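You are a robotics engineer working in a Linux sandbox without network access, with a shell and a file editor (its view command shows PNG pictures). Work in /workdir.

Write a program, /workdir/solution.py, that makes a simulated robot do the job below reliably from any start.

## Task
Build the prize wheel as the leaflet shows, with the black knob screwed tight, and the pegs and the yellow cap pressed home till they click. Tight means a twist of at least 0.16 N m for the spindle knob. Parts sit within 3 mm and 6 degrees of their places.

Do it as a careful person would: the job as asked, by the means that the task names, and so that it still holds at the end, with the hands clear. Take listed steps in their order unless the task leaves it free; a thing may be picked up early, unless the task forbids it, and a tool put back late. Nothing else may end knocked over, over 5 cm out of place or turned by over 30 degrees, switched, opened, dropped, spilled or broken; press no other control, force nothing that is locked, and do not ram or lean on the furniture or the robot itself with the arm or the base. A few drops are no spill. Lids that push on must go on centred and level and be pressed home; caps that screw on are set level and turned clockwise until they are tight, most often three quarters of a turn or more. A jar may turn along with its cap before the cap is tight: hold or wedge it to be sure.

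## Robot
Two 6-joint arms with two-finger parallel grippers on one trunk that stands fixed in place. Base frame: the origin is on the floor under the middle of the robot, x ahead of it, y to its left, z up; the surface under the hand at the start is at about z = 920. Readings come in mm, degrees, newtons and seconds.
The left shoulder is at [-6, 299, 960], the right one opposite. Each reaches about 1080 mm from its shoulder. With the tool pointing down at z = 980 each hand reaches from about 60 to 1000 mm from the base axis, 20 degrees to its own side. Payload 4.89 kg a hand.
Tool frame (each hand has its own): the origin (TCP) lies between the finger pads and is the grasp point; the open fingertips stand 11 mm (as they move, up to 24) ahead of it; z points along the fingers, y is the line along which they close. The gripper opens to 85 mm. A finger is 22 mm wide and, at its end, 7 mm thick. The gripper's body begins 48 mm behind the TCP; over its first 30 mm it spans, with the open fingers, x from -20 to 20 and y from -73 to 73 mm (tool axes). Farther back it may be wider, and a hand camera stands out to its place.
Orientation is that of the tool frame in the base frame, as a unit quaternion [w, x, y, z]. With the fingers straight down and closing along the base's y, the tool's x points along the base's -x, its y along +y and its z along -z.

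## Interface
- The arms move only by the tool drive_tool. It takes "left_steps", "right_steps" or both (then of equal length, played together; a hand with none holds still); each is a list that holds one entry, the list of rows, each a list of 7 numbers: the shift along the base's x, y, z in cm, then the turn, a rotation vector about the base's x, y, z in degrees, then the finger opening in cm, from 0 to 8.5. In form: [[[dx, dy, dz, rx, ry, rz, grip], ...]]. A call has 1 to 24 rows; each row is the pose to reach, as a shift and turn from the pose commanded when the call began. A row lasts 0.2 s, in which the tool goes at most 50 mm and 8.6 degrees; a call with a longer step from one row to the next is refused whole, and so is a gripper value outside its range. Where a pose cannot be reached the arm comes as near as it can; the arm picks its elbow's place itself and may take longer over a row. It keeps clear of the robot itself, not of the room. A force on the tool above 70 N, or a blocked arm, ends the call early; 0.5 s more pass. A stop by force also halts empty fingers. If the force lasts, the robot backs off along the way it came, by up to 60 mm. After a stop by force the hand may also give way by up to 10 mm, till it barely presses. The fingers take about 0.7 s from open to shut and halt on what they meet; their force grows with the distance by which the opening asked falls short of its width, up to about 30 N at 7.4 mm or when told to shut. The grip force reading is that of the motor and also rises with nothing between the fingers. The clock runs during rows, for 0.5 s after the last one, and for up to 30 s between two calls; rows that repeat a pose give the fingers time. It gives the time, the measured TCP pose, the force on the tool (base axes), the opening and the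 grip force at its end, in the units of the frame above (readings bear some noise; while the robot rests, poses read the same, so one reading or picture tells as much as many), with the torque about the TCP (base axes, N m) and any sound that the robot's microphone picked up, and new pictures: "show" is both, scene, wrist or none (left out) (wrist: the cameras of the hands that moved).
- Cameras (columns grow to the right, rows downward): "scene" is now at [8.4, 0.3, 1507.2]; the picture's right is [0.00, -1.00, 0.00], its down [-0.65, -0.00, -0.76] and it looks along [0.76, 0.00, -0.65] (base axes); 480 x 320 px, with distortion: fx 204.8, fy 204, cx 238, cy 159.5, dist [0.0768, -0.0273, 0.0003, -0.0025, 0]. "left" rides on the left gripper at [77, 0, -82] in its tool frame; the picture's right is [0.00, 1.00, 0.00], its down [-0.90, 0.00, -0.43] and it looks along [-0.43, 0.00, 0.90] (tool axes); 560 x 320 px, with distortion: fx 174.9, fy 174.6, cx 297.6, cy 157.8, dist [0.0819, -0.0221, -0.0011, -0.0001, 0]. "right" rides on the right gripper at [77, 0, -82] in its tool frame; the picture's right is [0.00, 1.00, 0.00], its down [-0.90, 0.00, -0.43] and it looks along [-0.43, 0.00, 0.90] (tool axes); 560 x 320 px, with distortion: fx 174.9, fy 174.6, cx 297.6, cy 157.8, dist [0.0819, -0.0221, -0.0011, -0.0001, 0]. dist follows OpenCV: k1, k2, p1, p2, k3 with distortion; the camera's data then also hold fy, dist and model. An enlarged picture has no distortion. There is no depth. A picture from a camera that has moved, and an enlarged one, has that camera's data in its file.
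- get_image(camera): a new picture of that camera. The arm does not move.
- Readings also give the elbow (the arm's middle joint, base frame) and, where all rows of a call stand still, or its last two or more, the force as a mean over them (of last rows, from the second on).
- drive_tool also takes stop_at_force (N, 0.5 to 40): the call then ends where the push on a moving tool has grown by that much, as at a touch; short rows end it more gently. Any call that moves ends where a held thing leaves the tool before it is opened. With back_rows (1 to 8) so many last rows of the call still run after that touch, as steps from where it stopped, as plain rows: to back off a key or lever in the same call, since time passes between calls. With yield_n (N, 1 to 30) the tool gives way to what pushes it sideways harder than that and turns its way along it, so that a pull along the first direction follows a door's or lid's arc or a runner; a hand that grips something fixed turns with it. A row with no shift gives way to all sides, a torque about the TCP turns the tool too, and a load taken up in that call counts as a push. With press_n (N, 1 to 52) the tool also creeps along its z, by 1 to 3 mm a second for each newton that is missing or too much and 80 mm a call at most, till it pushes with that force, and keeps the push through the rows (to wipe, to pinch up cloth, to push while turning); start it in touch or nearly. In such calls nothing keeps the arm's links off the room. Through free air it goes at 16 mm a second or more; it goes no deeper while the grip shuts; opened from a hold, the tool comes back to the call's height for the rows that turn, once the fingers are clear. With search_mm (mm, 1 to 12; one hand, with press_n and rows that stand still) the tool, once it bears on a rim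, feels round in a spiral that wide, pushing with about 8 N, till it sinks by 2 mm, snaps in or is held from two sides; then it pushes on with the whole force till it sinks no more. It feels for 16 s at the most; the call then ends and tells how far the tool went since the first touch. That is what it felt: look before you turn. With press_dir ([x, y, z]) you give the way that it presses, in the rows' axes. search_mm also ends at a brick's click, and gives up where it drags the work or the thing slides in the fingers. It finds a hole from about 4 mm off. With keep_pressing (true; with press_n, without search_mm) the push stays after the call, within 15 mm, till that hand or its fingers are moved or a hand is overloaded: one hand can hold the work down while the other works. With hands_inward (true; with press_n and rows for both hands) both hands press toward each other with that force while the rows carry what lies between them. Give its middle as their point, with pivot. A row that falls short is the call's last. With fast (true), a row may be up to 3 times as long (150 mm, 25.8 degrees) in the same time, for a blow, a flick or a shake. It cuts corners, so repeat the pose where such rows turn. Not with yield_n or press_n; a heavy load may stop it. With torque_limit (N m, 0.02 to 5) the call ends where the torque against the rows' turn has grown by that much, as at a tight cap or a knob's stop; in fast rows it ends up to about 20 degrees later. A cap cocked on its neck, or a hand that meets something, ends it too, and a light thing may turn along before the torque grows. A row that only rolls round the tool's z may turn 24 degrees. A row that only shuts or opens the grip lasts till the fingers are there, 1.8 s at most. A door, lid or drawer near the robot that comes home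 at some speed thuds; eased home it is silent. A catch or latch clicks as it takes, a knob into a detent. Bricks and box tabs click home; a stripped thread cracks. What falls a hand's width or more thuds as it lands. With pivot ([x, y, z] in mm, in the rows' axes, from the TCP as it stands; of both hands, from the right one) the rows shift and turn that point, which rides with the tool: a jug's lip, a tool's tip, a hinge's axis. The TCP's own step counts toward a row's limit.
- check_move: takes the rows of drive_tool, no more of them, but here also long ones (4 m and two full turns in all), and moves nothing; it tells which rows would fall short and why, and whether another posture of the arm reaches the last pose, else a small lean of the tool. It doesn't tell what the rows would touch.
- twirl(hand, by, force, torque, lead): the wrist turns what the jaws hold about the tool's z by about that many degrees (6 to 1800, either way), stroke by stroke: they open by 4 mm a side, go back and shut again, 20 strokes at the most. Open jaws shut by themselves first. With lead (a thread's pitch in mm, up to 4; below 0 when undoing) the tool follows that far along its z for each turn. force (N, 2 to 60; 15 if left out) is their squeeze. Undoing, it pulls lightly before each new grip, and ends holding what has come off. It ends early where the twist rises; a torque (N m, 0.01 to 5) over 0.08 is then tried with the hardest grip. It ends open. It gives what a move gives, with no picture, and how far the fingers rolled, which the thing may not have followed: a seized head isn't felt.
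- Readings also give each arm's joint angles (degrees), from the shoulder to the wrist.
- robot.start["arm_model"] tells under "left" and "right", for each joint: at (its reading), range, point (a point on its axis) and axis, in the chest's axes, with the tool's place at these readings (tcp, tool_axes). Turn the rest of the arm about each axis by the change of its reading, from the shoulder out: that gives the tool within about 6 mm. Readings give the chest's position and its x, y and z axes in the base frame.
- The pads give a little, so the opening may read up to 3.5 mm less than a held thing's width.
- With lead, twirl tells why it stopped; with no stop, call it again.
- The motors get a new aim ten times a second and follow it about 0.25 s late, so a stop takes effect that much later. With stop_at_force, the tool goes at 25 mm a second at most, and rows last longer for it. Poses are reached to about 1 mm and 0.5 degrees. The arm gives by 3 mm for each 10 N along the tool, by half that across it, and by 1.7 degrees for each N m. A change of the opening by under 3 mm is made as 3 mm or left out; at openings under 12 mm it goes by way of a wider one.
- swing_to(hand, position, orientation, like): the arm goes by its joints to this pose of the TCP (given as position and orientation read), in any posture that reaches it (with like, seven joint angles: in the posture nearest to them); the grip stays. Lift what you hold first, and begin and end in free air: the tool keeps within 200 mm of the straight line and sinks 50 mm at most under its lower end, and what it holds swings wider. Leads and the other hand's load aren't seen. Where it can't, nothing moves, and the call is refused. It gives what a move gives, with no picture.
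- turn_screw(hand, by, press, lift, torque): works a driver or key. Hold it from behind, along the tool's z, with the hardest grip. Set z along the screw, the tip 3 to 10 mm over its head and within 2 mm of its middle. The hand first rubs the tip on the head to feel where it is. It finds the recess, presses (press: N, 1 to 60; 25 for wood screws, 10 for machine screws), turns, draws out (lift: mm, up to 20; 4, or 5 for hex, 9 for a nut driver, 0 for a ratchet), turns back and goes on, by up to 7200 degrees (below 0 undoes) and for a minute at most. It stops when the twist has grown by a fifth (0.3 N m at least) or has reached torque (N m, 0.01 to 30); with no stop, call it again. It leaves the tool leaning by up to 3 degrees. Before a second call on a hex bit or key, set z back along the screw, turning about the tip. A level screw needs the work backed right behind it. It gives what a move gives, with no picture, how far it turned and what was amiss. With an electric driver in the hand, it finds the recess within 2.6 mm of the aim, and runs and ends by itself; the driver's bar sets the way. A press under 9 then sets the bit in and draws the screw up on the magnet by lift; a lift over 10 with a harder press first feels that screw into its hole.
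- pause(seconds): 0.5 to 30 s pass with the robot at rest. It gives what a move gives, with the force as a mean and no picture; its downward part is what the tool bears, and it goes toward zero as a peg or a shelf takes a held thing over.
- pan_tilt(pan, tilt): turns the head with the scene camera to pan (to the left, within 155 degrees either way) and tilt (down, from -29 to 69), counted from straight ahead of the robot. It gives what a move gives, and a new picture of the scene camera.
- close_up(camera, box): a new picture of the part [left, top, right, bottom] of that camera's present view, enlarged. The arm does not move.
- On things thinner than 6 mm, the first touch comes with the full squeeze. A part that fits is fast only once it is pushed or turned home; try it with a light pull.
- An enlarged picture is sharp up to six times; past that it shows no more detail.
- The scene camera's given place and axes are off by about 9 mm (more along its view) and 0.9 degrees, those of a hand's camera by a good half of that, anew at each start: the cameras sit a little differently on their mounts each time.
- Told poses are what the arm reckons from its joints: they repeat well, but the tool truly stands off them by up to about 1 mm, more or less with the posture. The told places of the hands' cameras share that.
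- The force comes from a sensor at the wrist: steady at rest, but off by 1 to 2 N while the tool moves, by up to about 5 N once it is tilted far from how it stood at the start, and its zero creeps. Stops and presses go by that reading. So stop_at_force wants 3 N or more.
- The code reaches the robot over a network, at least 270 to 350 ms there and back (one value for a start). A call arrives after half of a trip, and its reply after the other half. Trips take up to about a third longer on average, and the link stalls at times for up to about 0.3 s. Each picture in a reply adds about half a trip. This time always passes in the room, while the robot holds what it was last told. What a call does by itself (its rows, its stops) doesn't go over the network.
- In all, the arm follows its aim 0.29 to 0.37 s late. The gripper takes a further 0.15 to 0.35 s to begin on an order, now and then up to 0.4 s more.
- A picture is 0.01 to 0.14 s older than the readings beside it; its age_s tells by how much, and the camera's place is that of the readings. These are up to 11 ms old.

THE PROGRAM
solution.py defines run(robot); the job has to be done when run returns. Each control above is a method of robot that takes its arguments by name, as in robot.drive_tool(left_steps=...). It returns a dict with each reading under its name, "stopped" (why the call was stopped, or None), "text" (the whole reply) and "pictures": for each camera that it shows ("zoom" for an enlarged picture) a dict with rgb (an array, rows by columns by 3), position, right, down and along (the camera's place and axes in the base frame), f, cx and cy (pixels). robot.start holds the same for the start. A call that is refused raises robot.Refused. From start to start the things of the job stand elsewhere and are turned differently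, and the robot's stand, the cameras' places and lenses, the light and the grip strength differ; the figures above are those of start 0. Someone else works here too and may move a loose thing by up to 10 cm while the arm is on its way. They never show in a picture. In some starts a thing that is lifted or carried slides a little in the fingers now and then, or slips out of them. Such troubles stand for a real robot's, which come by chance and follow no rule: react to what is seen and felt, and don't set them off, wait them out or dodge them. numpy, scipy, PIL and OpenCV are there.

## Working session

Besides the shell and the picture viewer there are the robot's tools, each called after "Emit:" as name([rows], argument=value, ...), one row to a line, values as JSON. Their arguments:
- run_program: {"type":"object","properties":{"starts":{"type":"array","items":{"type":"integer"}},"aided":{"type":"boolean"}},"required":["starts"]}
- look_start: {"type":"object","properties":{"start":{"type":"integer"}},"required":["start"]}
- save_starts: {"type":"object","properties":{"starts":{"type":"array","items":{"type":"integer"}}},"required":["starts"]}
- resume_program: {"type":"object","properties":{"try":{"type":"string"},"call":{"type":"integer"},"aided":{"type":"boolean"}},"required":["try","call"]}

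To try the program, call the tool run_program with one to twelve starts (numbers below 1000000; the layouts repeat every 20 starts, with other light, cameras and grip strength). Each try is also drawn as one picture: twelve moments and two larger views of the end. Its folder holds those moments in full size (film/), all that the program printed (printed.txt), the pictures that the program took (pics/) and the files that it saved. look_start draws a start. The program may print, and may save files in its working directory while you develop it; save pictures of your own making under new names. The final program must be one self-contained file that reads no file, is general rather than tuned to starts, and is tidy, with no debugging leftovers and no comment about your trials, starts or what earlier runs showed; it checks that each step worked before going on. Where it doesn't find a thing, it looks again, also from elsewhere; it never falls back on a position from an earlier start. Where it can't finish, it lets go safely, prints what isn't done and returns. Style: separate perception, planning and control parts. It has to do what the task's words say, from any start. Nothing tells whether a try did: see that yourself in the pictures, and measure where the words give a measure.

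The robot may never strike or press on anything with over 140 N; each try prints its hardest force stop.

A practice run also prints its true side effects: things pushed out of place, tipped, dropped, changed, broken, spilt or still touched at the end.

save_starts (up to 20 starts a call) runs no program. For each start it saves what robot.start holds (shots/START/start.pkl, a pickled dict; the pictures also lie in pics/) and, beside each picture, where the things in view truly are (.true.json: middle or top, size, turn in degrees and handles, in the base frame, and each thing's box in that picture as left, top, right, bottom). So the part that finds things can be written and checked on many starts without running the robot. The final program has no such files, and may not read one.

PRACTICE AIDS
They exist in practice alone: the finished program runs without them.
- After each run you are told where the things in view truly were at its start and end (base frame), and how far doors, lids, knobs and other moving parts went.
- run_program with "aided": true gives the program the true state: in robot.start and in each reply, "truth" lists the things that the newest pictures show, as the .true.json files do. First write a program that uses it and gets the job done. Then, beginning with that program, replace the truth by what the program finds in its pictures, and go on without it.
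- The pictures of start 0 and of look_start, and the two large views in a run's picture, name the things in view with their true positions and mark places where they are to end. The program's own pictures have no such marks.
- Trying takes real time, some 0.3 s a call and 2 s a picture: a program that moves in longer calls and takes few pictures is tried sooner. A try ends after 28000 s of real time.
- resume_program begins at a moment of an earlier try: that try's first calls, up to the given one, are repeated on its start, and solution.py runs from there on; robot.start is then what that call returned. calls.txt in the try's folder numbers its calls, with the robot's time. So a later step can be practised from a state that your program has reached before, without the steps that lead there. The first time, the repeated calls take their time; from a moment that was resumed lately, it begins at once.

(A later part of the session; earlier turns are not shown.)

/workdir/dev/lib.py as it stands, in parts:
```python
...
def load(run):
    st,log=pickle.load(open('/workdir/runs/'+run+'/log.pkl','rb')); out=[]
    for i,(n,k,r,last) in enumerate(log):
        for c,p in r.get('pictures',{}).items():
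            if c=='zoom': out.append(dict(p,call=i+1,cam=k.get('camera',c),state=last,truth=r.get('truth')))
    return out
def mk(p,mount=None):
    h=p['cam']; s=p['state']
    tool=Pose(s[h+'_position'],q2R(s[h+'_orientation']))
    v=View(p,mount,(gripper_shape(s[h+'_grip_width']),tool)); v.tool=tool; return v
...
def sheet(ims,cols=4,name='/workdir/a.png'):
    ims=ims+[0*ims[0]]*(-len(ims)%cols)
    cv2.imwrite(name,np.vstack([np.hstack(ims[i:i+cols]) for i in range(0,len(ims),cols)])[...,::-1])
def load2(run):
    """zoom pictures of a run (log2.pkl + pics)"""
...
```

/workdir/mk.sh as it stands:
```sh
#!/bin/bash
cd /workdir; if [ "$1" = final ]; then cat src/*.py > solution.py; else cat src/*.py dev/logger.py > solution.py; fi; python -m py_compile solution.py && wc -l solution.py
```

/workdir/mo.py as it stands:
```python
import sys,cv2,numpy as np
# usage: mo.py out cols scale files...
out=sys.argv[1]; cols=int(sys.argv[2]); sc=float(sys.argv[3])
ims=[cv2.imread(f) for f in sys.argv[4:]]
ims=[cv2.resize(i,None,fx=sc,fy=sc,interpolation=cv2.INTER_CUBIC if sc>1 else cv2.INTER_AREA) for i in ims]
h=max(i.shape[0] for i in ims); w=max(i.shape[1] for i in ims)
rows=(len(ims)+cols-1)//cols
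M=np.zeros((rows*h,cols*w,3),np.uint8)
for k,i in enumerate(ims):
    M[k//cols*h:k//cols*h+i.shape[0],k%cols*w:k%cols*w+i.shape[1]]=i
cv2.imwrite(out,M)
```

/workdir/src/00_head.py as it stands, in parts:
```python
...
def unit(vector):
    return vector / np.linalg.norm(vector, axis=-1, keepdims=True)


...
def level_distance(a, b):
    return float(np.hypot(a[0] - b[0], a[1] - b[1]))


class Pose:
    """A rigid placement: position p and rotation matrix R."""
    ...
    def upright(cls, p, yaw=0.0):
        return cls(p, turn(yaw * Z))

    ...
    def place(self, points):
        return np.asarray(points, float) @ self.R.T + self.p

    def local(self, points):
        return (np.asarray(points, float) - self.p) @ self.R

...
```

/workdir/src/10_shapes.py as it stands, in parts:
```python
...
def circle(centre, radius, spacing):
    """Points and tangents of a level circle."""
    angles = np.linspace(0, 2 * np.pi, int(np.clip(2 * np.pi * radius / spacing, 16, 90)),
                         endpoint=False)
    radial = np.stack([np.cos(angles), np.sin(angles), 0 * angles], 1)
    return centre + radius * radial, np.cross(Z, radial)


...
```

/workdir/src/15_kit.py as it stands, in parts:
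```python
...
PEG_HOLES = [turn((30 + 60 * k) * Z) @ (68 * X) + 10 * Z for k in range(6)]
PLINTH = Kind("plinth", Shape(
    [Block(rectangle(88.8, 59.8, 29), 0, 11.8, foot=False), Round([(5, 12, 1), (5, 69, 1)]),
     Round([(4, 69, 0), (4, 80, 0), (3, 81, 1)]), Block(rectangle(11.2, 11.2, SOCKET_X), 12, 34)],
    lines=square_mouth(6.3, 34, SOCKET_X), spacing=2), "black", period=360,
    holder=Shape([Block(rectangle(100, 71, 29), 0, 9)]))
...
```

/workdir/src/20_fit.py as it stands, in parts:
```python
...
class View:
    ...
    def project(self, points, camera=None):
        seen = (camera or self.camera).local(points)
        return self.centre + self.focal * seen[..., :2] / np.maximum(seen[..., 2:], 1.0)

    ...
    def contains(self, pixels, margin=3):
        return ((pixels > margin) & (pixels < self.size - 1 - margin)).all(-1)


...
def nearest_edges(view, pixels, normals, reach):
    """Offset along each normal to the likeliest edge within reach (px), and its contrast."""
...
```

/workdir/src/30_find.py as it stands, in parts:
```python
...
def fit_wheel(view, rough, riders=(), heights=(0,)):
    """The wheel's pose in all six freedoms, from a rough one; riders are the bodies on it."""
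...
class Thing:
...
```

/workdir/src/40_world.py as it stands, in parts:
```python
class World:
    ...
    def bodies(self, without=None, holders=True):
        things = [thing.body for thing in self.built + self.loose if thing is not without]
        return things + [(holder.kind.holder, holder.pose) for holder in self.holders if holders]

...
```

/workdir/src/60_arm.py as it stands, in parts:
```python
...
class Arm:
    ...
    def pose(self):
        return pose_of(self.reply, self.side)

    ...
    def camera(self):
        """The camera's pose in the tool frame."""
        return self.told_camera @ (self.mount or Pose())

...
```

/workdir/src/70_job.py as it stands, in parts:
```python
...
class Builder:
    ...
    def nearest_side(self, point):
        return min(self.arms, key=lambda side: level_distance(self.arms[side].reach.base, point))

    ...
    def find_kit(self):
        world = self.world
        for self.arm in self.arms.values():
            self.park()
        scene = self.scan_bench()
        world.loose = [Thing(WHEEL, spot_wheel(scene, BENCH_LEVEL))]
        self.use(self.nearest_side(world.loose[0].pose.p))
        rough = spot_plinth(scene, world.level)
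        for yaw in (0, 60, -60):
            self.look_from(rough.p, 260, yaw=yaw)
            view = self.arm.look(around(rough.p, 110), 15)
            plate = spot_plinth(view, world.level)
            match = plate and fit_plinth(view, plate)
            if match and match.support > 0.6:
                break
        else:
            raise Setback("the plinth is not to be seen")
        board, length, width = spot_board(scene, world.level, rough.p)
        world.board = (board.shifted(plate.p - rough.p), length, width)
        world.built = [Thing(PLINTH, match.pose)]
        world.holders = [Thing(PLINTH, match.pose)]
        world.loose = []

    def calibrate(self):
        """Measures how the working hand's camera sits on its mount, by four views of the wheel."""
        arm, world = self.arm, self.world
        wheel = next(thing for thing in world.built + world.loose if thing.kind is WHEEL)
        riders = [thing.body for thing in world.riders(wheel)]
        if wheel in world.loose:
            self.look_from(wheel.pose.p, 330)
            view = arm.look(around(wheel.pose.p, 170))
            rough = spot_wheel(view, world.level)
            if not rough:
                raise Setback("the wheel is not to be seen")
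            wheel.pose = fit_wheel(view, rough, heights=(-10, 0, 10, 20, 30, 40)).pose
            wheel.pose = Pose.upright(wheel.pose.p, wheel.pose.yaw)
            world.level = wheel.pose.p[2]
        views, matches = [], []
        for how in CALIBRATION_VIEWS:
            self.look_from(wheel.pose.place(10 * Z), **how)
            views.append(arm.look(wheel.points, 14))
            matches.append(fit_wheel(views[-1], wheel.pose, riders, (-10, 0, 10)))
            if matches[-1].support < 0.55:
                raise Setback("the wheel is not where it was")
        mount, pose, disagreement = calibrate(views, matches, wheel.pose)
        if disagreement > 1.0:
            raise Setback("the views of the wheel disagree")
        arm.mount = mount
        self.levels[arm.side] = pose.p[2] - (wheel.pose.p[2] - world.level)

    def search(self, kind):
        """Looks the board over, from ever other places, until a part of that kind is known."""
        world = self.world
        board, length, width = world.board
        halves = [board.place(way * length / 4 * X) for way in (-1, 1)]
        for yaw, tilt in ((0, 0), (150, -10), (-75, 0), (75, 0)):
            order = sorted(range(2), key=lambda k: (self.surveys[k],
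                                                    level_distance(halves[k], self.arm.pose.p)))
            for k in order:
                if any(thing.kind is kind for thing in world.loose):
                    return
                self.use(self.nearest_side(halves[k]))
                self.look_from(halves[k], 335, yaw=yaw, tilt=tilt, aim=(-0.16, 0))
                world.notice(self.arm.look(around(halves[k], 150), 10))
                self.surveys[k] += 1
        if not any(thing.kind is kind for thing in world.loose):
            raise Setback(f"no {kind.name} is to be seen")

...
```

Emit:
run_program(starts=[3,6], aided=true)

```text
start 3: the program ran to its end; ended at 38 s after 17 calls; force stops 0; side effects: none; picture: runs/011_start3/film.png
truly, at the start (base frame, mm): brass bearing middle [778.0, 272.0, 950.0], turned -90.0 degrees; painted wheel middle [608.0, 307.0, 954.0], turned -90.0 degrees; hub plate middle [778.0, 352.0, 952.0], turned -90.0 degrees; pointer post middle [758.0, -58.0, 980.0], turned -90.0 degrees; pointer arrow middle [754.0, -138.0, 953.0], turned -90.0 degrees; wheel peg middle [543.0, -58.0, 956.0], turned -90.0 degrees; wheel peg middle [543.0, -108.0, 956.0], turned -90.0 degrees; wheel peg middle [543.0, -158.0, 956.0], turned -90.0 degrees; wheel peg middle [598.0, -58.0, 956.0], turned -90.0 degrees; wheel peg middle [598.0, -108.0, 956.0], turned -90.0 degrees; wheel peg middle [598.0, -158.0, 956.0], turned -90.0 degrees; spindle knob middle [673.0, -63.0, 951.0], turned -90.0 degrees; pointer cap middle [673.0, -143.0, 948.0], turned -90.0 degrees; wheel plinth middle [622.0, 102.0, 980.0], turned -90.0 degrees; prize wheel board middle [668.0, 102.0, 939.0], turned -90.0 degrees; measuring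 cup middle [639.0, 530.0, 950.0], turned 110.0 degrees
truly, at the end (base frame, mm): brass bearing middle [778.0, 272.0, 950.0], turned -90.0 degrees; painted wheel middle [608.0, 307.0, 954.0], turned -90.0 degrees; hub plate middle [778.0, 352.0, 952.0], turned -90.0 degrees; pointer post middle [758.0, -58.0, 980.0], turned -90.0 degrees; pointer arrow middle [754.0, -138.0, 953.0], turned -90.0 degrees; wheel peg middle [543.0, -58.0, 956.0], turned -90.0 degrees; wheel peg middle [543.0, -108.0, 956.0], turned -90.0 degrees; wheel peg middle [543.0, -158.0, 956.0], turned -90.0 degrees; wheel peg middle [598.0, -58.0, 956.0], turned -90.0 degrees; wheel peg middle [598.0, -108.0, 956.0], turned -90.0 degrees; wheel peg middle [598.0, -158.0, 956.0], turned -90.0 degrees; spindle knob middle [673.0, -63.0, 951.0], turned -90.0 degrees; pointer cap middle [673.0, -143.0, 948.0], turned -90.0 degrees; measuring cup middle [639.0, 530.0, 950.0], turned 110.0 degrees; wooden spoon middle [555.0, 743.0, 926.0], turned 86.0 degrees; pie plate middle [660.0, 770.0, 932.0], turned 90.0 degrees
Traceback (most recent call last):
  File "solution.py", line 1649, in run
    try: _run(LOG)
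         ~~~~^^^^^
  File "solution.py", line 1586, in run
    builder.build()
    ~~~~~~~~~~~~~^^
  File "solution.py", line 1578, in build
    self.persist(lambda: self.mount(step, failed), 5)
    ~~~~~~~~~~~~^^^^^^^^^^^^^^^^^^^^^^^^^^^^^^^^^^^^^
  File "solution.py", line 1561, in persist
    return action()
  File "solution.py", line 1578, in <lambda>
    self.persist(lambda: self.mount(step, failed), 5)
                         ~~~~~~~~~~^^^^^^^^^^^^^^
  File "solution.py", line 1571, in mount
    self.pick(step, failed)
    ~~~~~~~~~^^^^^^^^^^^^^^
  File "solution.py", line 1382, in pick
    thing, grip = self.approach(step, failed)
                  ~~~~~~~~~~~~~^^^^^^^^^^^^^^
  File "solution.py", line 1360, in approach
    thing, grip = self.choose(step, failed)
                  ~~~~~~~~~~~^^^^^^^^^^^^^^
  File "solution.py", line 1347, in choose
    self.search(step.kind)
    ~~~~~~~~~~~^^^^^^^^^^^
  File "solution.py", line 1315, in search
    self.use(self.nearest_side(halves[k]))
    ~~~~~~~~^^^^^^^^^^^^^^^^^^^^^^^^^^^^^^
  File "solution.py", line 1224, in use
    self.calibrate()
    ~~~~~~~~~~~~~~^^
  File "solution.py", line 1280, in calibrate
    wheel = next(thing for thing in world.built + world.loose if thing.kind is WHEEL)
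StopIteration

t 38.1

start 6: the program ran to its end; ended at 38 s after 17 calls; force stops 0; side effects: none; picture: runs/011_start6/film.png
truly, at the start (base frame, mm): brass bearing middle [878.0, 272.0, 950.0], turned -90.0 degrees; painted wheel middle [708.0, 307.0, 954.0], turned -90.0 degrees; hub plate middle [878.0, 352.0, 952.0], turned -90.0 degrees; pointer post middle [858.0, -58.0, 980.0], turned -90.0 degrees; pointer arrow middle [854.0, -138.0, 953.0], turned -90.0 degrees; wheel peg middle [643.0, -58.0, 956.0], turned -90.0 degrees; wheel peg middle [643.0, -108.0, 956.0], turned -90.0 degrees; wheel peg middle [643.0, -158.0, 956.0], turned -90.0 degrees; wheel peg middle [698.0, -58.0, 956.0], turned -90.0 degrees; wheel peg middle [698.0, -108.0, 956.0], turned -90.0 degrees; wheel peg middle [698.0, -158.0, 956.0], turned -90.0 degrees; spindle knob middle [773.0, -63.0, 951.0], turned -90.0 degrees; pointer cap middle [773.0, -143.0, 948.0], turned -90.0 degrees; wheel plinth middle [722.0, 102.0, 980.0], turned -90.0 degrees
truly, at the end (base frame, mm): brass bearing middle [878.0, 272.0, 950.0], turned -90.0 degrees; painted wheel middle [708.0, 307.0, 954.0], turned -90.0 degrees; hub plate middle [878.0, 352.0, 952.0], turned -90.0 degrees; pointer post middle [858.0, -58.0, 980.0], turned -90.0 degrees; pointer arrow middle [854.0, -138.0, 953.0], turned -90.0 degrees; wheel peg middle [643.0, -58.0, 956.0], turned -90.0 degrees; wheel peg middle [643.0, -108.0, 956.0], turned -90.0 degrees; wheel peg middle [643.0, -158.0, 956.0], turned -90.0 degrees; wheel peg middle [698.0, -58.0, 956.0], turned -90.0 degrees; wheel peg middle [698.0, -108.0, 956.0], turned -90.0 degrees; wheel peg middle [698.0, -158.0,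 956.0], turned -90.0 degrees; spindle knob middle [773.0, -63.0, 951.0], turned -90.0 degrees; pointer cap middle [773.0, -143.0, 948.0], turned -90.0 degrees; measuring cup middle [739.0, 530.0, 950.0], turned 110.0 degrees; wooden spoon middle [655.0, 743.0, 926.0], turned 86.0 degrees
Traceback (most recent call last):
  File "solution.py", line 1649, in run
    try: _run(LOG)
         ~~~~^^^^^
  File "solution.py", line 1586, in run
    builder.build()
    ~~~~~~~~~~~~~^^
  File "solution.py", line 1578, in build
    self.persist(lambda: self.mount(step, failed), 5)
    ~~~~~~~~~~~~^^^^^^^^^^^^^^^^^^^^^^^^^^^^^^^^^^^^^
  File "solution.py", line 1561, in persist
    return action()
  File "solution.py", line 1578, in <lambda>
    self.persist(lambda: self.mount(step, failed), 5)
                         ~~~~~~~~~~^^^^^^^^^^^^^^
  File "solution.py", line 1571, in mount
    self.pick(step, failed)
    ~~~~~~~~~^^^^^^^^^^^^^^
  File "solution.py", line 1382, in pick
    thing, grip = self.approach(step, failed)
                  ~~~~~~~~~~~~~^^^^^^^^^^^^^^
  File "solution.py", line 1360, in approach
    thing, grip = self.choose(step, failed)
                  ~~~~~~~~~~~^^^^^^^^^^^^^^
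  File "solution.py", line 1347, in choose
    self.search(step.kind)
    ~~~~~~~~~~~^^^^^^^^^^^
  File "solution.py", line 1315, in search
    self.use(self.nearest_side(halves[k]))
    ~~~~~~~~^^^^^^^^^^^^^^^^^^^^^^^^^^^^^^
  File "solution.py", line 1224, in use
    self.calibrate()
    ~~~~~~~~~~~~~~^^
  File "solution.py", line 1280, in calibrate
    wheel = next(thing for thing in world.built + world.loose if thing.kind is WHEEL)
StopIteration

t 37.7
```

```bash
cd /workdir && python - <<'EOF'
s=open('src/70_job.py').read()
s=s.replace('''        world.holders = [Thing(PLINTH, match.pose)]
        world.loose = []
''','''        world.holders = [Thing(PLINTH, match.pose)]
''')
s=s.replace("level_distance(halves[k], self.arm.pose.p)))","self.nearest_side(halves[k]) != self.arm.side))")
s=s.replace('''        self.levels[arm.side] = pose.p[2] - (wheel.pose.p[2] - world.level)
''','''        self.levels[arm.side] = pose.p[2] - (wheel.pose.p[2] - world.level)
        if wheel in world.loose:
            wheel.pose = Pose.upright(pose.p, pose.yaw)
''')
open('src/70_job.py','w').write(s)
EOF
./mk.sh; cut -c1-200 runs/011_start3/trace.txt; wc -l src/*
```

```text
1652 solution.py
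1 find_kit/park/travel l t 3.3 p [444.8, 570.3, 1199.7] F [-0.5, -0.6, 0.4] Mz 0.03 w 85.2   
2 find_kit/park/travel r t 7.0 p [444.8, -570.3, 1199.9] F [0.0, 0.4, -0.2] Mz 0.01 w 85.2   
4 pic 0 scene _run_code/find_kit/scan_bench
5 calibrate/look_from/travel l t 12.4 p [646.5, 323.9, 1163.4] F [-0.4, 0.4, 0.1] Mz 0.01 w 85.2   
6 pic 1 left find_kit/use/calibrate
6    fit fit_wheel wheel pic 1 [613.56 308.87 934.39] [-0.1 -0.3  0.1] d [ 1.05 -0.06 -5.42] 0.96
6    fit fit_wheel wheel pic 1 [613.55 308.85 934.42] [-0.2 -0.3  0.1] d [-0.   -0.02  0.03] 0.95
7 calibrate/look_from/travel l t 15.3 p [625.6, 308.6, 1079.9] F [0.2, 0.0, 0.6] Mz 0.0 w 85.2   
8 pic 2 left find_kit/use/calibrate
8    fit fit_wheel wheel pic 2 [613.63 309.24 936.12] [ 0.  -0.1 -0.1] d [0.08 0.39 1.7 ] 0.88
8    fit fit_wheel wheel pic 2 [613.63 309.24 936.13] [ 0.  -0.1 -0.1] d [-0.   -0.    0.01] 0.87
9 calibrate/look_from/travel l t 19.5 p [560.6, 271.5, 1071.2] F [0.3, -0.3, 0.3] Mz 0.01 w 85.2   
10 pic 3 left find_kit/use/calibrate
10    fit fit_wheel wheel pic 3 [612.2  303.74 935.95] [ 0.1 -0.3 -0.1] d [-1.35  0.89  1.53] 0.88
10    fit fit_wheel wheel pic 3 [612.2  303.74 935.96] [ 0.1 -0.3 -0.1] d [-0.   -0.    0.01] 0.88
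11 calibrate/look_from/travel l t 23.9 p [593.5, 307.7, 1120.3] F [-0.7, 0.0, 0.6] Mz -0.02 w 85.2   
12 pic 4 left find_kit/use/calibrate
12    fit fit_wheel wheel pic 4 [614.05 308.43 938.65] [-0.1  0.2  0.3] d [-1.51 -0.42  4.23] 0.93
12    fit fit_wheel wheel pic 4 [614.03 308.44 938.64] [-0.1  0.2  0.3] d [-0.01  0.01 -0.  ] 0.93
13 calibrate/look_from/travel l t 28.3 p [559.4, 341.2, 1070.9] F [-0.4, -0.4, 0.7] Mz 0.01 w 85.2   
14 pic 5 left find_kit/use/calibrate
14    fit fit_wheel wheel pic 5 [608.94 312.21 936.08] [ 0.  -0.1  0.5] d [-0.62 -0.64  1.65] 0.92
14    fit fit_wheel wheel pic 5 [608.94 312.2  936.1 ] [ 0.  -0.1  0.5] d [-0.   -0.01  0.02] 0.92
14   > calibrate (array([-1.3 , -3.43, -4.  ]), array([-0.05, -0.16,  0.33]), array([609.04, 307.02, 938.28]), 0.3)
15 find_kit/look_from/travel l t 33.1 p [664.2, 101.8, 1110.8] F [-0.4, -0.1, 0.6] Mz 0.0 w 85.2   
16 pic 6 left _run_module_as_main/_run_code/find_kit
16    fit fit_plinth plinth pic 6 [592.89 101.89 938.28] [ 0.   0.  -0.1] d [-0.35 -0.25  0.  ] 0.9
16    fit fit_plinth plinth pic 6 [592.89 101.89 938.28] [ 0.   0.  -0.1] d [-0.   -0.01  0.  ] 0.9
16    fit fit_plinth plinth pic 6 [650.96 101.98 938.28] [  0.    0.  179.9] d [-0.29 -0.26  0.  ] 0.38
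16    fit fit_plinth plinth pic 6 [650.96 101.99 938.28] [  0.    0.  179.9] d [0. 0. 0.] 0.38
17 use/park/travel l t 38.1 p [444.8, 570.2, 1200.1] F [0.5, -0.2, -0.5] Mz 0.01 w 85.2   
   84 src/00_head.py
  114 src/10_shapes.py
  105 src/15_kit.py
  198 src/20_fit.py
  218 src/30_find.py
   92 src/40_world.py
   75 src/50_reach.py
  143 src/55_plan.py
  130 src/60_arm.py
  431 src/70_job.py
 1590 total
```

Emit:
run_program(starts=[3,6], aided=true)

```text
start 3: the program ran to its end; ended at 71 s after 36 calls; force stops 0; side effects: none; picture: runs/012_start3/film.png
truly, at the start (base frame, mm): brass bearing middle [778.0, 272.0, 950.0], turned -90.0 degrees; painted wheel middle [608.0, 307.0, 954.0], turned -90.0 degrees; hub plate middle [778.0, 352.0, 952.0], turned -90.0 degrees; pointer post middle [758.0, -58.0, 980.0], turned -90.0 degrees; pointer arrow middle [754.0, -138.0, 953.0], turned -90.0 degrees; wheel peg middle [543.0, -58.0, 956.0], turned -90.0 degrees; wheel peg middle [543.0, -108.0, 956.0], turned -90.0 degrees; wheel peg middle [543.0, -158.0, 956.0], turned -90.0 degrees; wheel peg middle [598.0, -58.0, 956.0], turned -90.0 degrees; wheel peg middle [598.0, -108.0, 956.0], turned -90.0 degrees; wheel peg middle [598.0, -158.0, 956.0], turned -90.0 degrees; spindle knob middle [673.0, -63.0, 951.0], turned -90.0 degrees; pointer cap middle [673.0, -143.0, 948.0], turned -90.0 degrees; wheel plinth middle [622.0, 102.0, 980.0], turned -90.0 degrees; prize wheel board middle [668.0, 102.0, 939.0], turned -90.0 degrees; measuring cup middle [639.0, 530.0, 950.0], turned 110.0 degrees
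truly, at the end (base frame, mm): brass bearing middle [778.0, 272.0, 950.0], turned -90.0 degrees; painted wheel middle [608.0, 307.0, 954.0], turned -90.0 degrees; hub plate middle [778.0, 352.0, 952.0], turned -90.0 degrees; pointer post middle [758.0, -58.0, 980.0], turned -90.0 degrees; pointer arrow middle [754.0, -138.0, 953.0], turned -90.0 degrees; wheel peg middle [543.0, -58.0, 956.0], turned -90.0 degrees; wheel peg middle [543.0, -108.0, 956.0], turned -90.0 degrees; wheel peg middle [543.0, -158.0, 956.0], turned -90.0 degrees; wheel peg middle [598.0, -58.0, 956.0], turned -90.0 degrees; wheel peg middle [598.0, -108.0, 956.0], turned -90.0 degrees; wheel peg middle [598.0, -158.0, 956.0], turned -90.0 degrees; spindle knob middle [673.0, -63.0, 951.0], turned -90.0 degrees; pointer cap middle [673.0, -143.0, 948.0], turned -90.0 degrees; prize wheel board middle [668.0, 102.0, 939.0], turned -90.0 degrees; wheel plinth middle [622.0, 102.0, 980.0], turned -90.0 degrees; soup bowl middle [795.0, 510.0, 947.0], turned 90.0 degrees
Setback: the views of the wheel disagree.
Traceback (most recent call last):
  File "solution.py", line 1650, in run
    try: _run(LOG)
         ~~~~^^^^^
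  File "solution.py", line 1587, in run
    builder.build()
    ~~~~~~~~~~~~~^^
  File "solution.py", line 1579, in build
    self.persist(lambda: self.mount(step, failed), 5)
    ~~~~~~~~~~~~^^^^^^^^^^^^^^^^^^^^^^^^^^^^^^^^^^^^^
  File "solution.py", line 1562, in persist
    return action()
  File "solution.py", line 1579, in <lambda>
    self.persist(lambda: self.mount(step, failed), 5)
                         ~~~~~~~~~~^^^^^^^^^^^^^^
  File "solution.py", line 1572, in mount
    self.pick(step, failed)
    ~~~~~~~~~^^^^^^^^^^^^^^
  File "solution.py", line 1383, in pick
    thing, grip = self.approach(step, failed)
                  ~~~~~~~~~~~~~^^^^^^^^^^^^^^
  File "solution.py", line 1374, in approach
    blockers = world.bodies(thing, holders=False) + [(kind.holder, holder.pose)] * bool(holder)
                                                                   ^^^^^^^^^^^
AttributeError: 'NoneType' object has no attribute 'pose'

t 69.5

start 6: the program ran to its end; ended at 42 s after 21 calls; force stops 0; side effects: none; picture: runs/012_start6/film.png
truly, at the start (base frame, mm): brass bearing middle [878.0, 272.0, 950.0], turned -90.0 degrees; painted wheel middle [708.0, 307.0, 954.0], turned -90.0 degrees; hub plate middle [878.0, 352.0, 952.0], turned -90.0 degrees; pointer post middle [858.0, -58.0, 980.0], turned -90.0 degrees; pointer arrow middle [854.0, -138.0, 953.0], turned -90.0 degrees; wheel peg middle [643.0, -58.0, 956.0], turned -90.0 degrees; wheel peg middle [643.0, -108.0, 956.0], turned -90.0 degrees; wheel peg middle [643.0, -158.0, 956.0], turned -90.0 degrees; wheel peg middle [698.0, -58.0, 956.0], turned -90.0 degrees; wheel peg middle [698.0, -108.0, 956.0], turned -90.0 degrees; wheel peg middle [698.0, -158.0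, 956.0], turned -90.0 degrees; spindle knob middle [773.0, -63.0, 951.0], turned -90.0 degrees; pointer cap middle [773.0, -143.0, 948.0], turned -90.0 degrees; wheel plinth middle [722.0, 102.0, 980.0], turned -90.0 degrees
truly, at the end (base frame, mm): brass bearing middle [878.0, 272.0, 950.0], turned -90.0 degrees; painted wheel middle [708.0, 307.0, 954.0], turned -90.0 degrees; hub plate middle [878.0, 352.0, 952.0], turned -90.0 degrees; pointer post middle [858.0, -58.0, 980.0], turned -90.0 degrees; pointer arrow middle [854.0, -138.0, 953.0], turned -90.0 degrees; wheel peg middle [643.0, -58.0, 956.0], turned -90.0 degrees; wheel peg middle [643.0, -108.0, 956.0], turned -90.0 degrees; wheel peg middle [643.0, -158.0, 956.0], turned -90.0 degrees; wheel peg middle [698.0, -58.0, 956.0], turned -90.0 degrees; wheel peg middle [698.0, -108.0, 956.0], turned -90.0 degrees; wheel peg middle [698.0, -158.0, 956.0], turned -90.0 degrees; spindle knob middle [773.0, -63.0, 951.0], turned -90.0 degrees; pointer cap middle [773.0, -143.0, 948.0], turned -90.0 degrees; prize wheel board middle [768.0, 102.0, 939.0], turned -90.0 degrees; prize wheel leaflet middle [1045.0, 102.0, 1053.0], turned -90.0 degrees; wheel plinth middle [722.0, 102.0, 980.0], turned -90.0 degrees
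Traceback (most recent call last):
  File "solution.py", line 1650, in run
    try: _run(LOG)
         ~~~~^^^^^
  File "solution.py", line 1587, in run
    builder.build()
    ~~~~~~~~~~~~~^^
  File "solution.py", line 1579, in build
    self.persist(lambda: self.mount(step, failed), 5)
    ~~~~~~~~~~~~^^^^^^^^^^^^^^^^^^^^^^^^^^^^^^^^^^^^^
  File "solution.py", line 1562, in persist
    return action()
  File "solution.py", line 1579, in <lambda>
    self.persist(lambda: self.mount(step, failed), 5)
                         ~~~~~~~~~~^^^^^^^^^^^^^^
  File "solution.py", line 1572, in mount
    self.pick(step, failed)
    ~~~~~~~~~^^^^^^^^^^^^^^
  File "solution.py", line 1383, in pick
    thing, grip = self.approach(step, failed)
                  ~~~~~~~~~~~~~^^^^^^^^^^^^^^
  File "solution.py", line 1374, in approach
    blockers = world.bodies(thing, holders=False) + [(kind.holder, holder.pose)] * bool(holder)
                                                                   ^^^^^^^^^^^
AttributeError: 'NoneType' object has no attribute 'pose'

t 41.1
```

```bash
cd /workdir && python - <<'EOF'
s=open('src/70_job.py').read()
s=s.replace('''        blockers = world.bodies(thing, holders=False) + [(kind.holder, holder.pose)] * bool(holder)
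''','''        blockers = world.bodies(thing, holders=False) + ([(kind.holder, holder.pose)] if holder else [])
''')
open('src/70_job.py','w').write(s)
EOF
./mk.sh; cut -c1-200 runs/012_start3/trace.txt | grep -v "d \[-\?0.0\? " | head -70;  python mo.py a.png 3 0.7 runs/012_start3/pics/*_zoom.png
```

```text
1652 solution.py
1 find_kit/park/travel l t 3.3 p [444.8, 570.3, 1199.7] F [-0.5, -0.6, 0.4] Mz 0.03 w 85.2   
2 find_kit/park/travel r t 7.0 p [444.8, -570.3, 1199.9] F [0.0, 0.4, -0.2] Mz 0.01 w 85.2   
4 pic 0 scene _run_code/find_kit/scan_bench
5 calibrate/look_from/travel l t 12.5 p [642.2, 326.1, 1163.5] F [-0.4, 0.2, -0.1] Mz 0.01 w 85.2   
6 pic 1 left find_kit/use/calibrate
6    fit fit_wheel wheel pic 1 [613.56 308.88 934.44] [-0.  -0.1  0.1] d [ 1.14 -0.03 -5.33] 0.97
6    fit fit_wheel wheel pic 1 [613.55 308.88 934.44] [-0.1 -0.1  0.1] d [-0.01 -0.   -0.  ] 0.97
7 calibrate/look_from/travel l t 15.3 p [625.7, 308.5, 1079.8] F [0.1, 0.1, 0.7] Mz 0.01 w 85.2   
8 pic 2 left find_kit/use/calibrate
8    fit fit_wheel wheel pic 2 [613.56 309.24 936.16] [ 0.1 -0.1 -0.1] d [0.01 0.36 1.73] 0.87
8    fit fit_wheel wheel pic 2 [613.57 309.24 936.16] [ 0.1 -0.1 -0.1] d [ 0.  0. -0.] 0.88
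9 calibrate/look_from/travel l t 19.5 p [561.2, 271.6, 1071.8] F [0.2, -0.1, 0.3] Mz 0.02 w 85.2   
10 pic 3 left find_kit/use/calibrate
10    fit fit_wheel wheel pic 3 [612.25 303.8  935.96] [ 0.1 -0.2 -0. ] d [-1.3   0.92  1.52] 0.89
10    fit fit_wheel wheel pic 3 [612.26 303.79 935.95] [ 0.1 -0.3 -0. ] d [ 0.01 -0.   -0.01] 0.89
11 calibrate/look_from/travel l t 23.9 p [593.4, 307.1, 1119.6] F [0.2, 0.1, 0.1] Mz -0.01 w 85.2   
12 pic 4 left find_kit/use/calibrate
12    fit fit_wheel wheel pic 4 [608.69 308.3  945.41] [0.1 1.7 0.2] d [-1.88 -0.35  2.3 ] 0.64
12    fit fit_wheel wheel pic 4 [608.68 308.29 945.45] [0.1 1.7 0.2] d [-0.01 -0.02  0.05] 0.65
13 calibrate/look_from/travel l t 28.4 p [559.8, 341.2, 1071.6] F [0.0, -0.6, 0.7] Mz 0.01 w 85.2   
14 pic 5 left find_kit/use/calibrate
14    fit fit_wheel wheel pic 5 [608.99 312.31 936.04] [ 0.  -0.1  0.5] d [-0.56 -0.56  1.6 ] 0.91
14    fit fit_wheel wheel pic 5 [609.   312.32 936.02] [ 0.  -0.2  0.5] d [ 0.    0.   -0.02] 0.91
14   > calibrate (array([ -1.07, -15.17,  -1.  ]), array([-2.31, -0.21,  0.33]), array([608.32, 307.05, 934.63]), 4.4)
14 !!! SETBACK the views of the wheel disagree
15 use/park/travel l t 32.8 p [445.4, 570.2, 1199.7] F [-0.2, -0.2, 0.4] Mz 0.01 w 85.2   
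16 find_kit/park/travel l t 34.0 p [445.2, 570.0, 1199.9] F [-0.1, -0.2, 0.4] Mz 0.0 w 85.2   
17 find_kit/park/travel r t 35.1 p [444.8, -570.3, 1199.9] F [0.5, -0.3, 0.1] Mz 0.0 w 85.2   
19 pic 6 scene _run_code/find_kit/scan_bench
20 calibrate/look_from/travel l t 40.6 p [645.4, 324.6, 1162.9] F [-0.1, -0.6, 0.6] Mz 0.01 w 85.2   
21 pic 7 left find_kit/use/calibrate
21    fit fit_wheel wheel pic 7 [613.56 308.54 934.35] [ 1.000e-01 -1.000e-01 -1.796e+02] d [ 0.31  0.57 -0.09] 1.0
21    fit fit_wheel wheel pic 7 [613.56 308.54 934.37] [ 1.000e-01 -1.000e-01 -1.797e+02] d [ 0.   -0.    0.02] 0.99
22 calibrate/look_from/travel l t 43.5 p [625.3, 307.9, 1079.7] F [-0.5, -0.1, 0.4] Mz 0.01 w 85.2   
23 pic 8 left find_kit/use/calibrate
23    fit fit_wheel wheel pic 8 [613.61 308.91 936.15] [-2.0e-01 -1.0e-01  1.8e+02] d [0.05 0.37 1.79] 0.87
24 calibrate/look_from/travel l t 47.7 p [561.0, 271.2, 1071.2] F [0.3, -0.4, 0.8] Mz 0.01 w 85.2   
25 pic 9 left find_kit/use/calibrate
25    fit fit_wheel wheel pic 9 [612.15 303.72 936.3 ] [-4.000e-01 -1.000e-01  1.799e+02] d [-1.41  1.18  1.93] 0.89
26 calibrate/look_from/travel l t 52.1 p [593.5, 307.0, 1120.1] F [-0.3, 0.5, 0.6] Mz -0.04 w 85.2   
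27 pic 10 left find_kit/use/calibrate
27    fit fit_wheel wheel pic 10 [614.02 308.66 938.77] [-3.000e-01 -1.000e-01 -1.797e+02] d [-1.54  0.12  4.4 ] 0.93
28 calibrate/look_from/travel l t 56.6 p [559.6, 340.9, 1071.2] F [-0.1, -0.6, 0.1] Mz 0.01 w 85.2   
29 pic 11 left find_kit/use/calibrate
29    fit fit_wheel wheel pic 11 [608.89 312.3  936.06] [ 2.000e-01  1.000e-01 -1.795e+02] d [-0.67 -0.24  1.69] 0.91
29   > calibrate (array([-0.91, -3.4 , -4.01]), array([-0.03, -0.22,  0.23]), array([608.96, 307.09, 938.4 ]), 0.1)
30 find_kit/look_from/travel l t 61.5 p [663.1, 101.7, 1111.3] F [-0.4, 0.8, 0.0] Mz 0.0 w 85.2   
31 pic 12 left _run_module_as_main/_run_code/find_kit
31    fit fit_plinth plinth pic 12 [593.43 101.63 938.4 ] [ 0.  0. -0.] d [-0.27  1.2   0.  ] 0.88
31    fit fit_plinth plinth pic 12 [593.42 101.62 938.4 ] [ 0.  0. -0.] d [-0.01 -0.01  0.  ] 0.88
31    fit fit_plinth plinth pic 12 [651.38 101.85 938.4 ] [  0.    0.  179.9] d [-0.32 -0.4   0.  ] 0.38
31    fit fit_plinth plinth pic 12 [651.39 101.85 938.4 ] [  0.    0.  179.9] d [ 0.   -0.01  0.  ] 0.38
32 search/look_from/travel l t 65.0 p [684.2, 259.8, 1187.1] F [-0.4, -0.2, 0.1] Mz 0.0 w 85.2   
33 pic 13 left approach/choose/search
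33    fit fit_wheel wheel pic 13 [608.76 307.11 936.75] [ -0.   -0.4 180. ] d [-0.85 -0.09 -1.65] 0.99
33    fit fit_wheel wheel pic 13 [608.76 307.11 936.72] [  0.   -0.4 180. ] d [-0.01 -0.   -0.02] 0.99
33   > notice wheel(608,307,938)1.00 hub p(778,351,946)0.64 beari(778,271,938)0.83 knob(673,-64,938)0.49 post(757,-57,938)0.61
33   > plan_grip ('bearing', np.float64(5.5), Grip(side='left', yaw=np.int64(0), tilt=0, opening=44.0))
34 pick/approach/travel l t 69.5 p [778.0, 272.1, 1014.0] F [0.1, 0.3, 0.6] Mz 0.0 w 44.4   
35 pic 14 left _run_code/pick/approach
35   > notice wheel(608,307,938)1.00 hub p(778,352,946)0.64 beari(778,272,938)0.83 knob(673,-64,938)0.49 post(757,-57,938)0.61
36 pic 15 left _run_code/pick/approach
```

View /workdir/a.png

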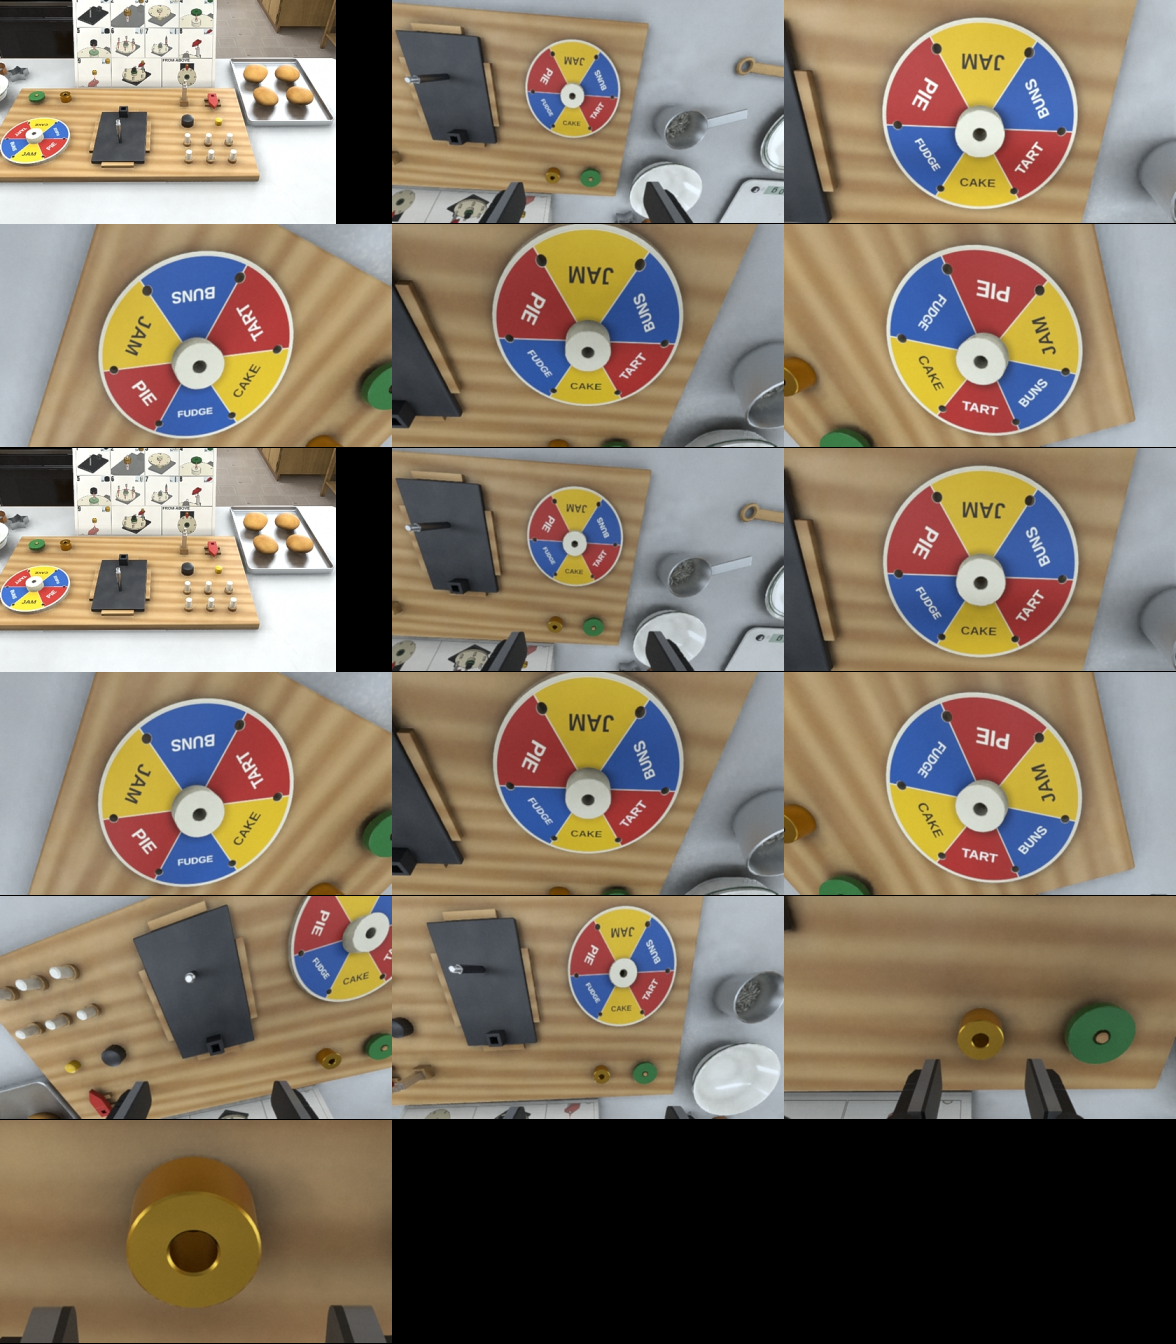

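```bash
cd /workdir && cat > dev/t5.py <<'EOF'
from lib import *
S=[0,1,2,4,5,8,10,11,12,14,16,19]
M=pickle.load(open('/tmp/mounts.pkl','rb'))
np.set_printoptions(precision=2,suppress=True,linewidth=200)
feat={'r77':[(10*Z,77)],'r80':[(9.6*Z,80)],'hubtop':[(27.7*Z,19)],'hole':[(28*Z,5.6)],'peg':[(h,4.0) for h in PEG_HOLES]}
R={k:[] for k in feat}; PC=[]; HZ=[]; acc=[]
for s in S:
    st,P,log,_=load2('010_start%d'%s)
    W=np.array([t['centre'] for t in st['truth'] if t['name']=='painted wheel'][0],float); W[2]=940
    for p in P[1:5]:
        v=mk(p,Pose(*M[s])); m=fit_wheel(v,Pose(W-Z))
        for k,rings in feat.items():
            for c,r in rings:
                pts,t=circle(c,r,.5); out=unit(pts-c)
                px=v.project(m.pose.place(pts)); d=v.project(m.pose.place(pts+.1*out))-px; sc=np.linalg.norm(d,axis=1)*10
                off,con=nearest_edges(v,px,unit(d),1.2*sc.mean()); ok=(con>4)&v.contains(px)
                A=np.c_[np.ones(len(pts)),out[:,:2]][ok]; x=np.linalg.lstsq(A,(off/sc)[ok],rcond=None)[0]
                eye=m.pose.local(v.camera.p)-c; 
                R[k].append([r+x[0],x[1:]@unit(c[:2]+1e-9),x[1:]@unit(eye[:2]),np.linalg.norm(eye[:2])/eye[2]])
for k,r in R.items():
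    r=np.array(r); print(k,'radius,radial,toward eye,tan',np.median(r,0),r.std(0),'dz',np.median(-r[:,2]/r[:,3]))
# rectified mean image of one hole region
ims=[]
for run,i,W,mt in (('008_start3',None,None,None),):
    C=load(run)
    ims=[cv2.resize(p['rgb'],(560,320)) for p in C]
sheet(ims[:12],3)
EOF
cd dev && python t5.py
```

```text
r77 radius,radial,toward eye,tan [77.    0.   -0.01  0.44] [0.02 0.02 0.01 0.08] dz 0.016257640874238408
r80 radius,radial,toward eye,tan [80.23  0.08 -0.08  0.44] [0.13 0.11 0.11 0.08] dz 0.20058992762190395
hubtop radius,radial,toward eye,tan [19.04 -0.08  0.14  0.49] [0.09 0.06 0.05 0.09] dz -0.3210135492438386
hole radius,radial,toward eye,tan [ 5.22 -0.26  0.3   0.49] [0.08 0.11 0.1  0.09] dz -0.6384785890687976
peg radius,radial,toward eye,tan [ 3.53  0.05 -0.04  0.54] [0.16 0.1  0.18 0.23] dz 0.07365399485520677
```

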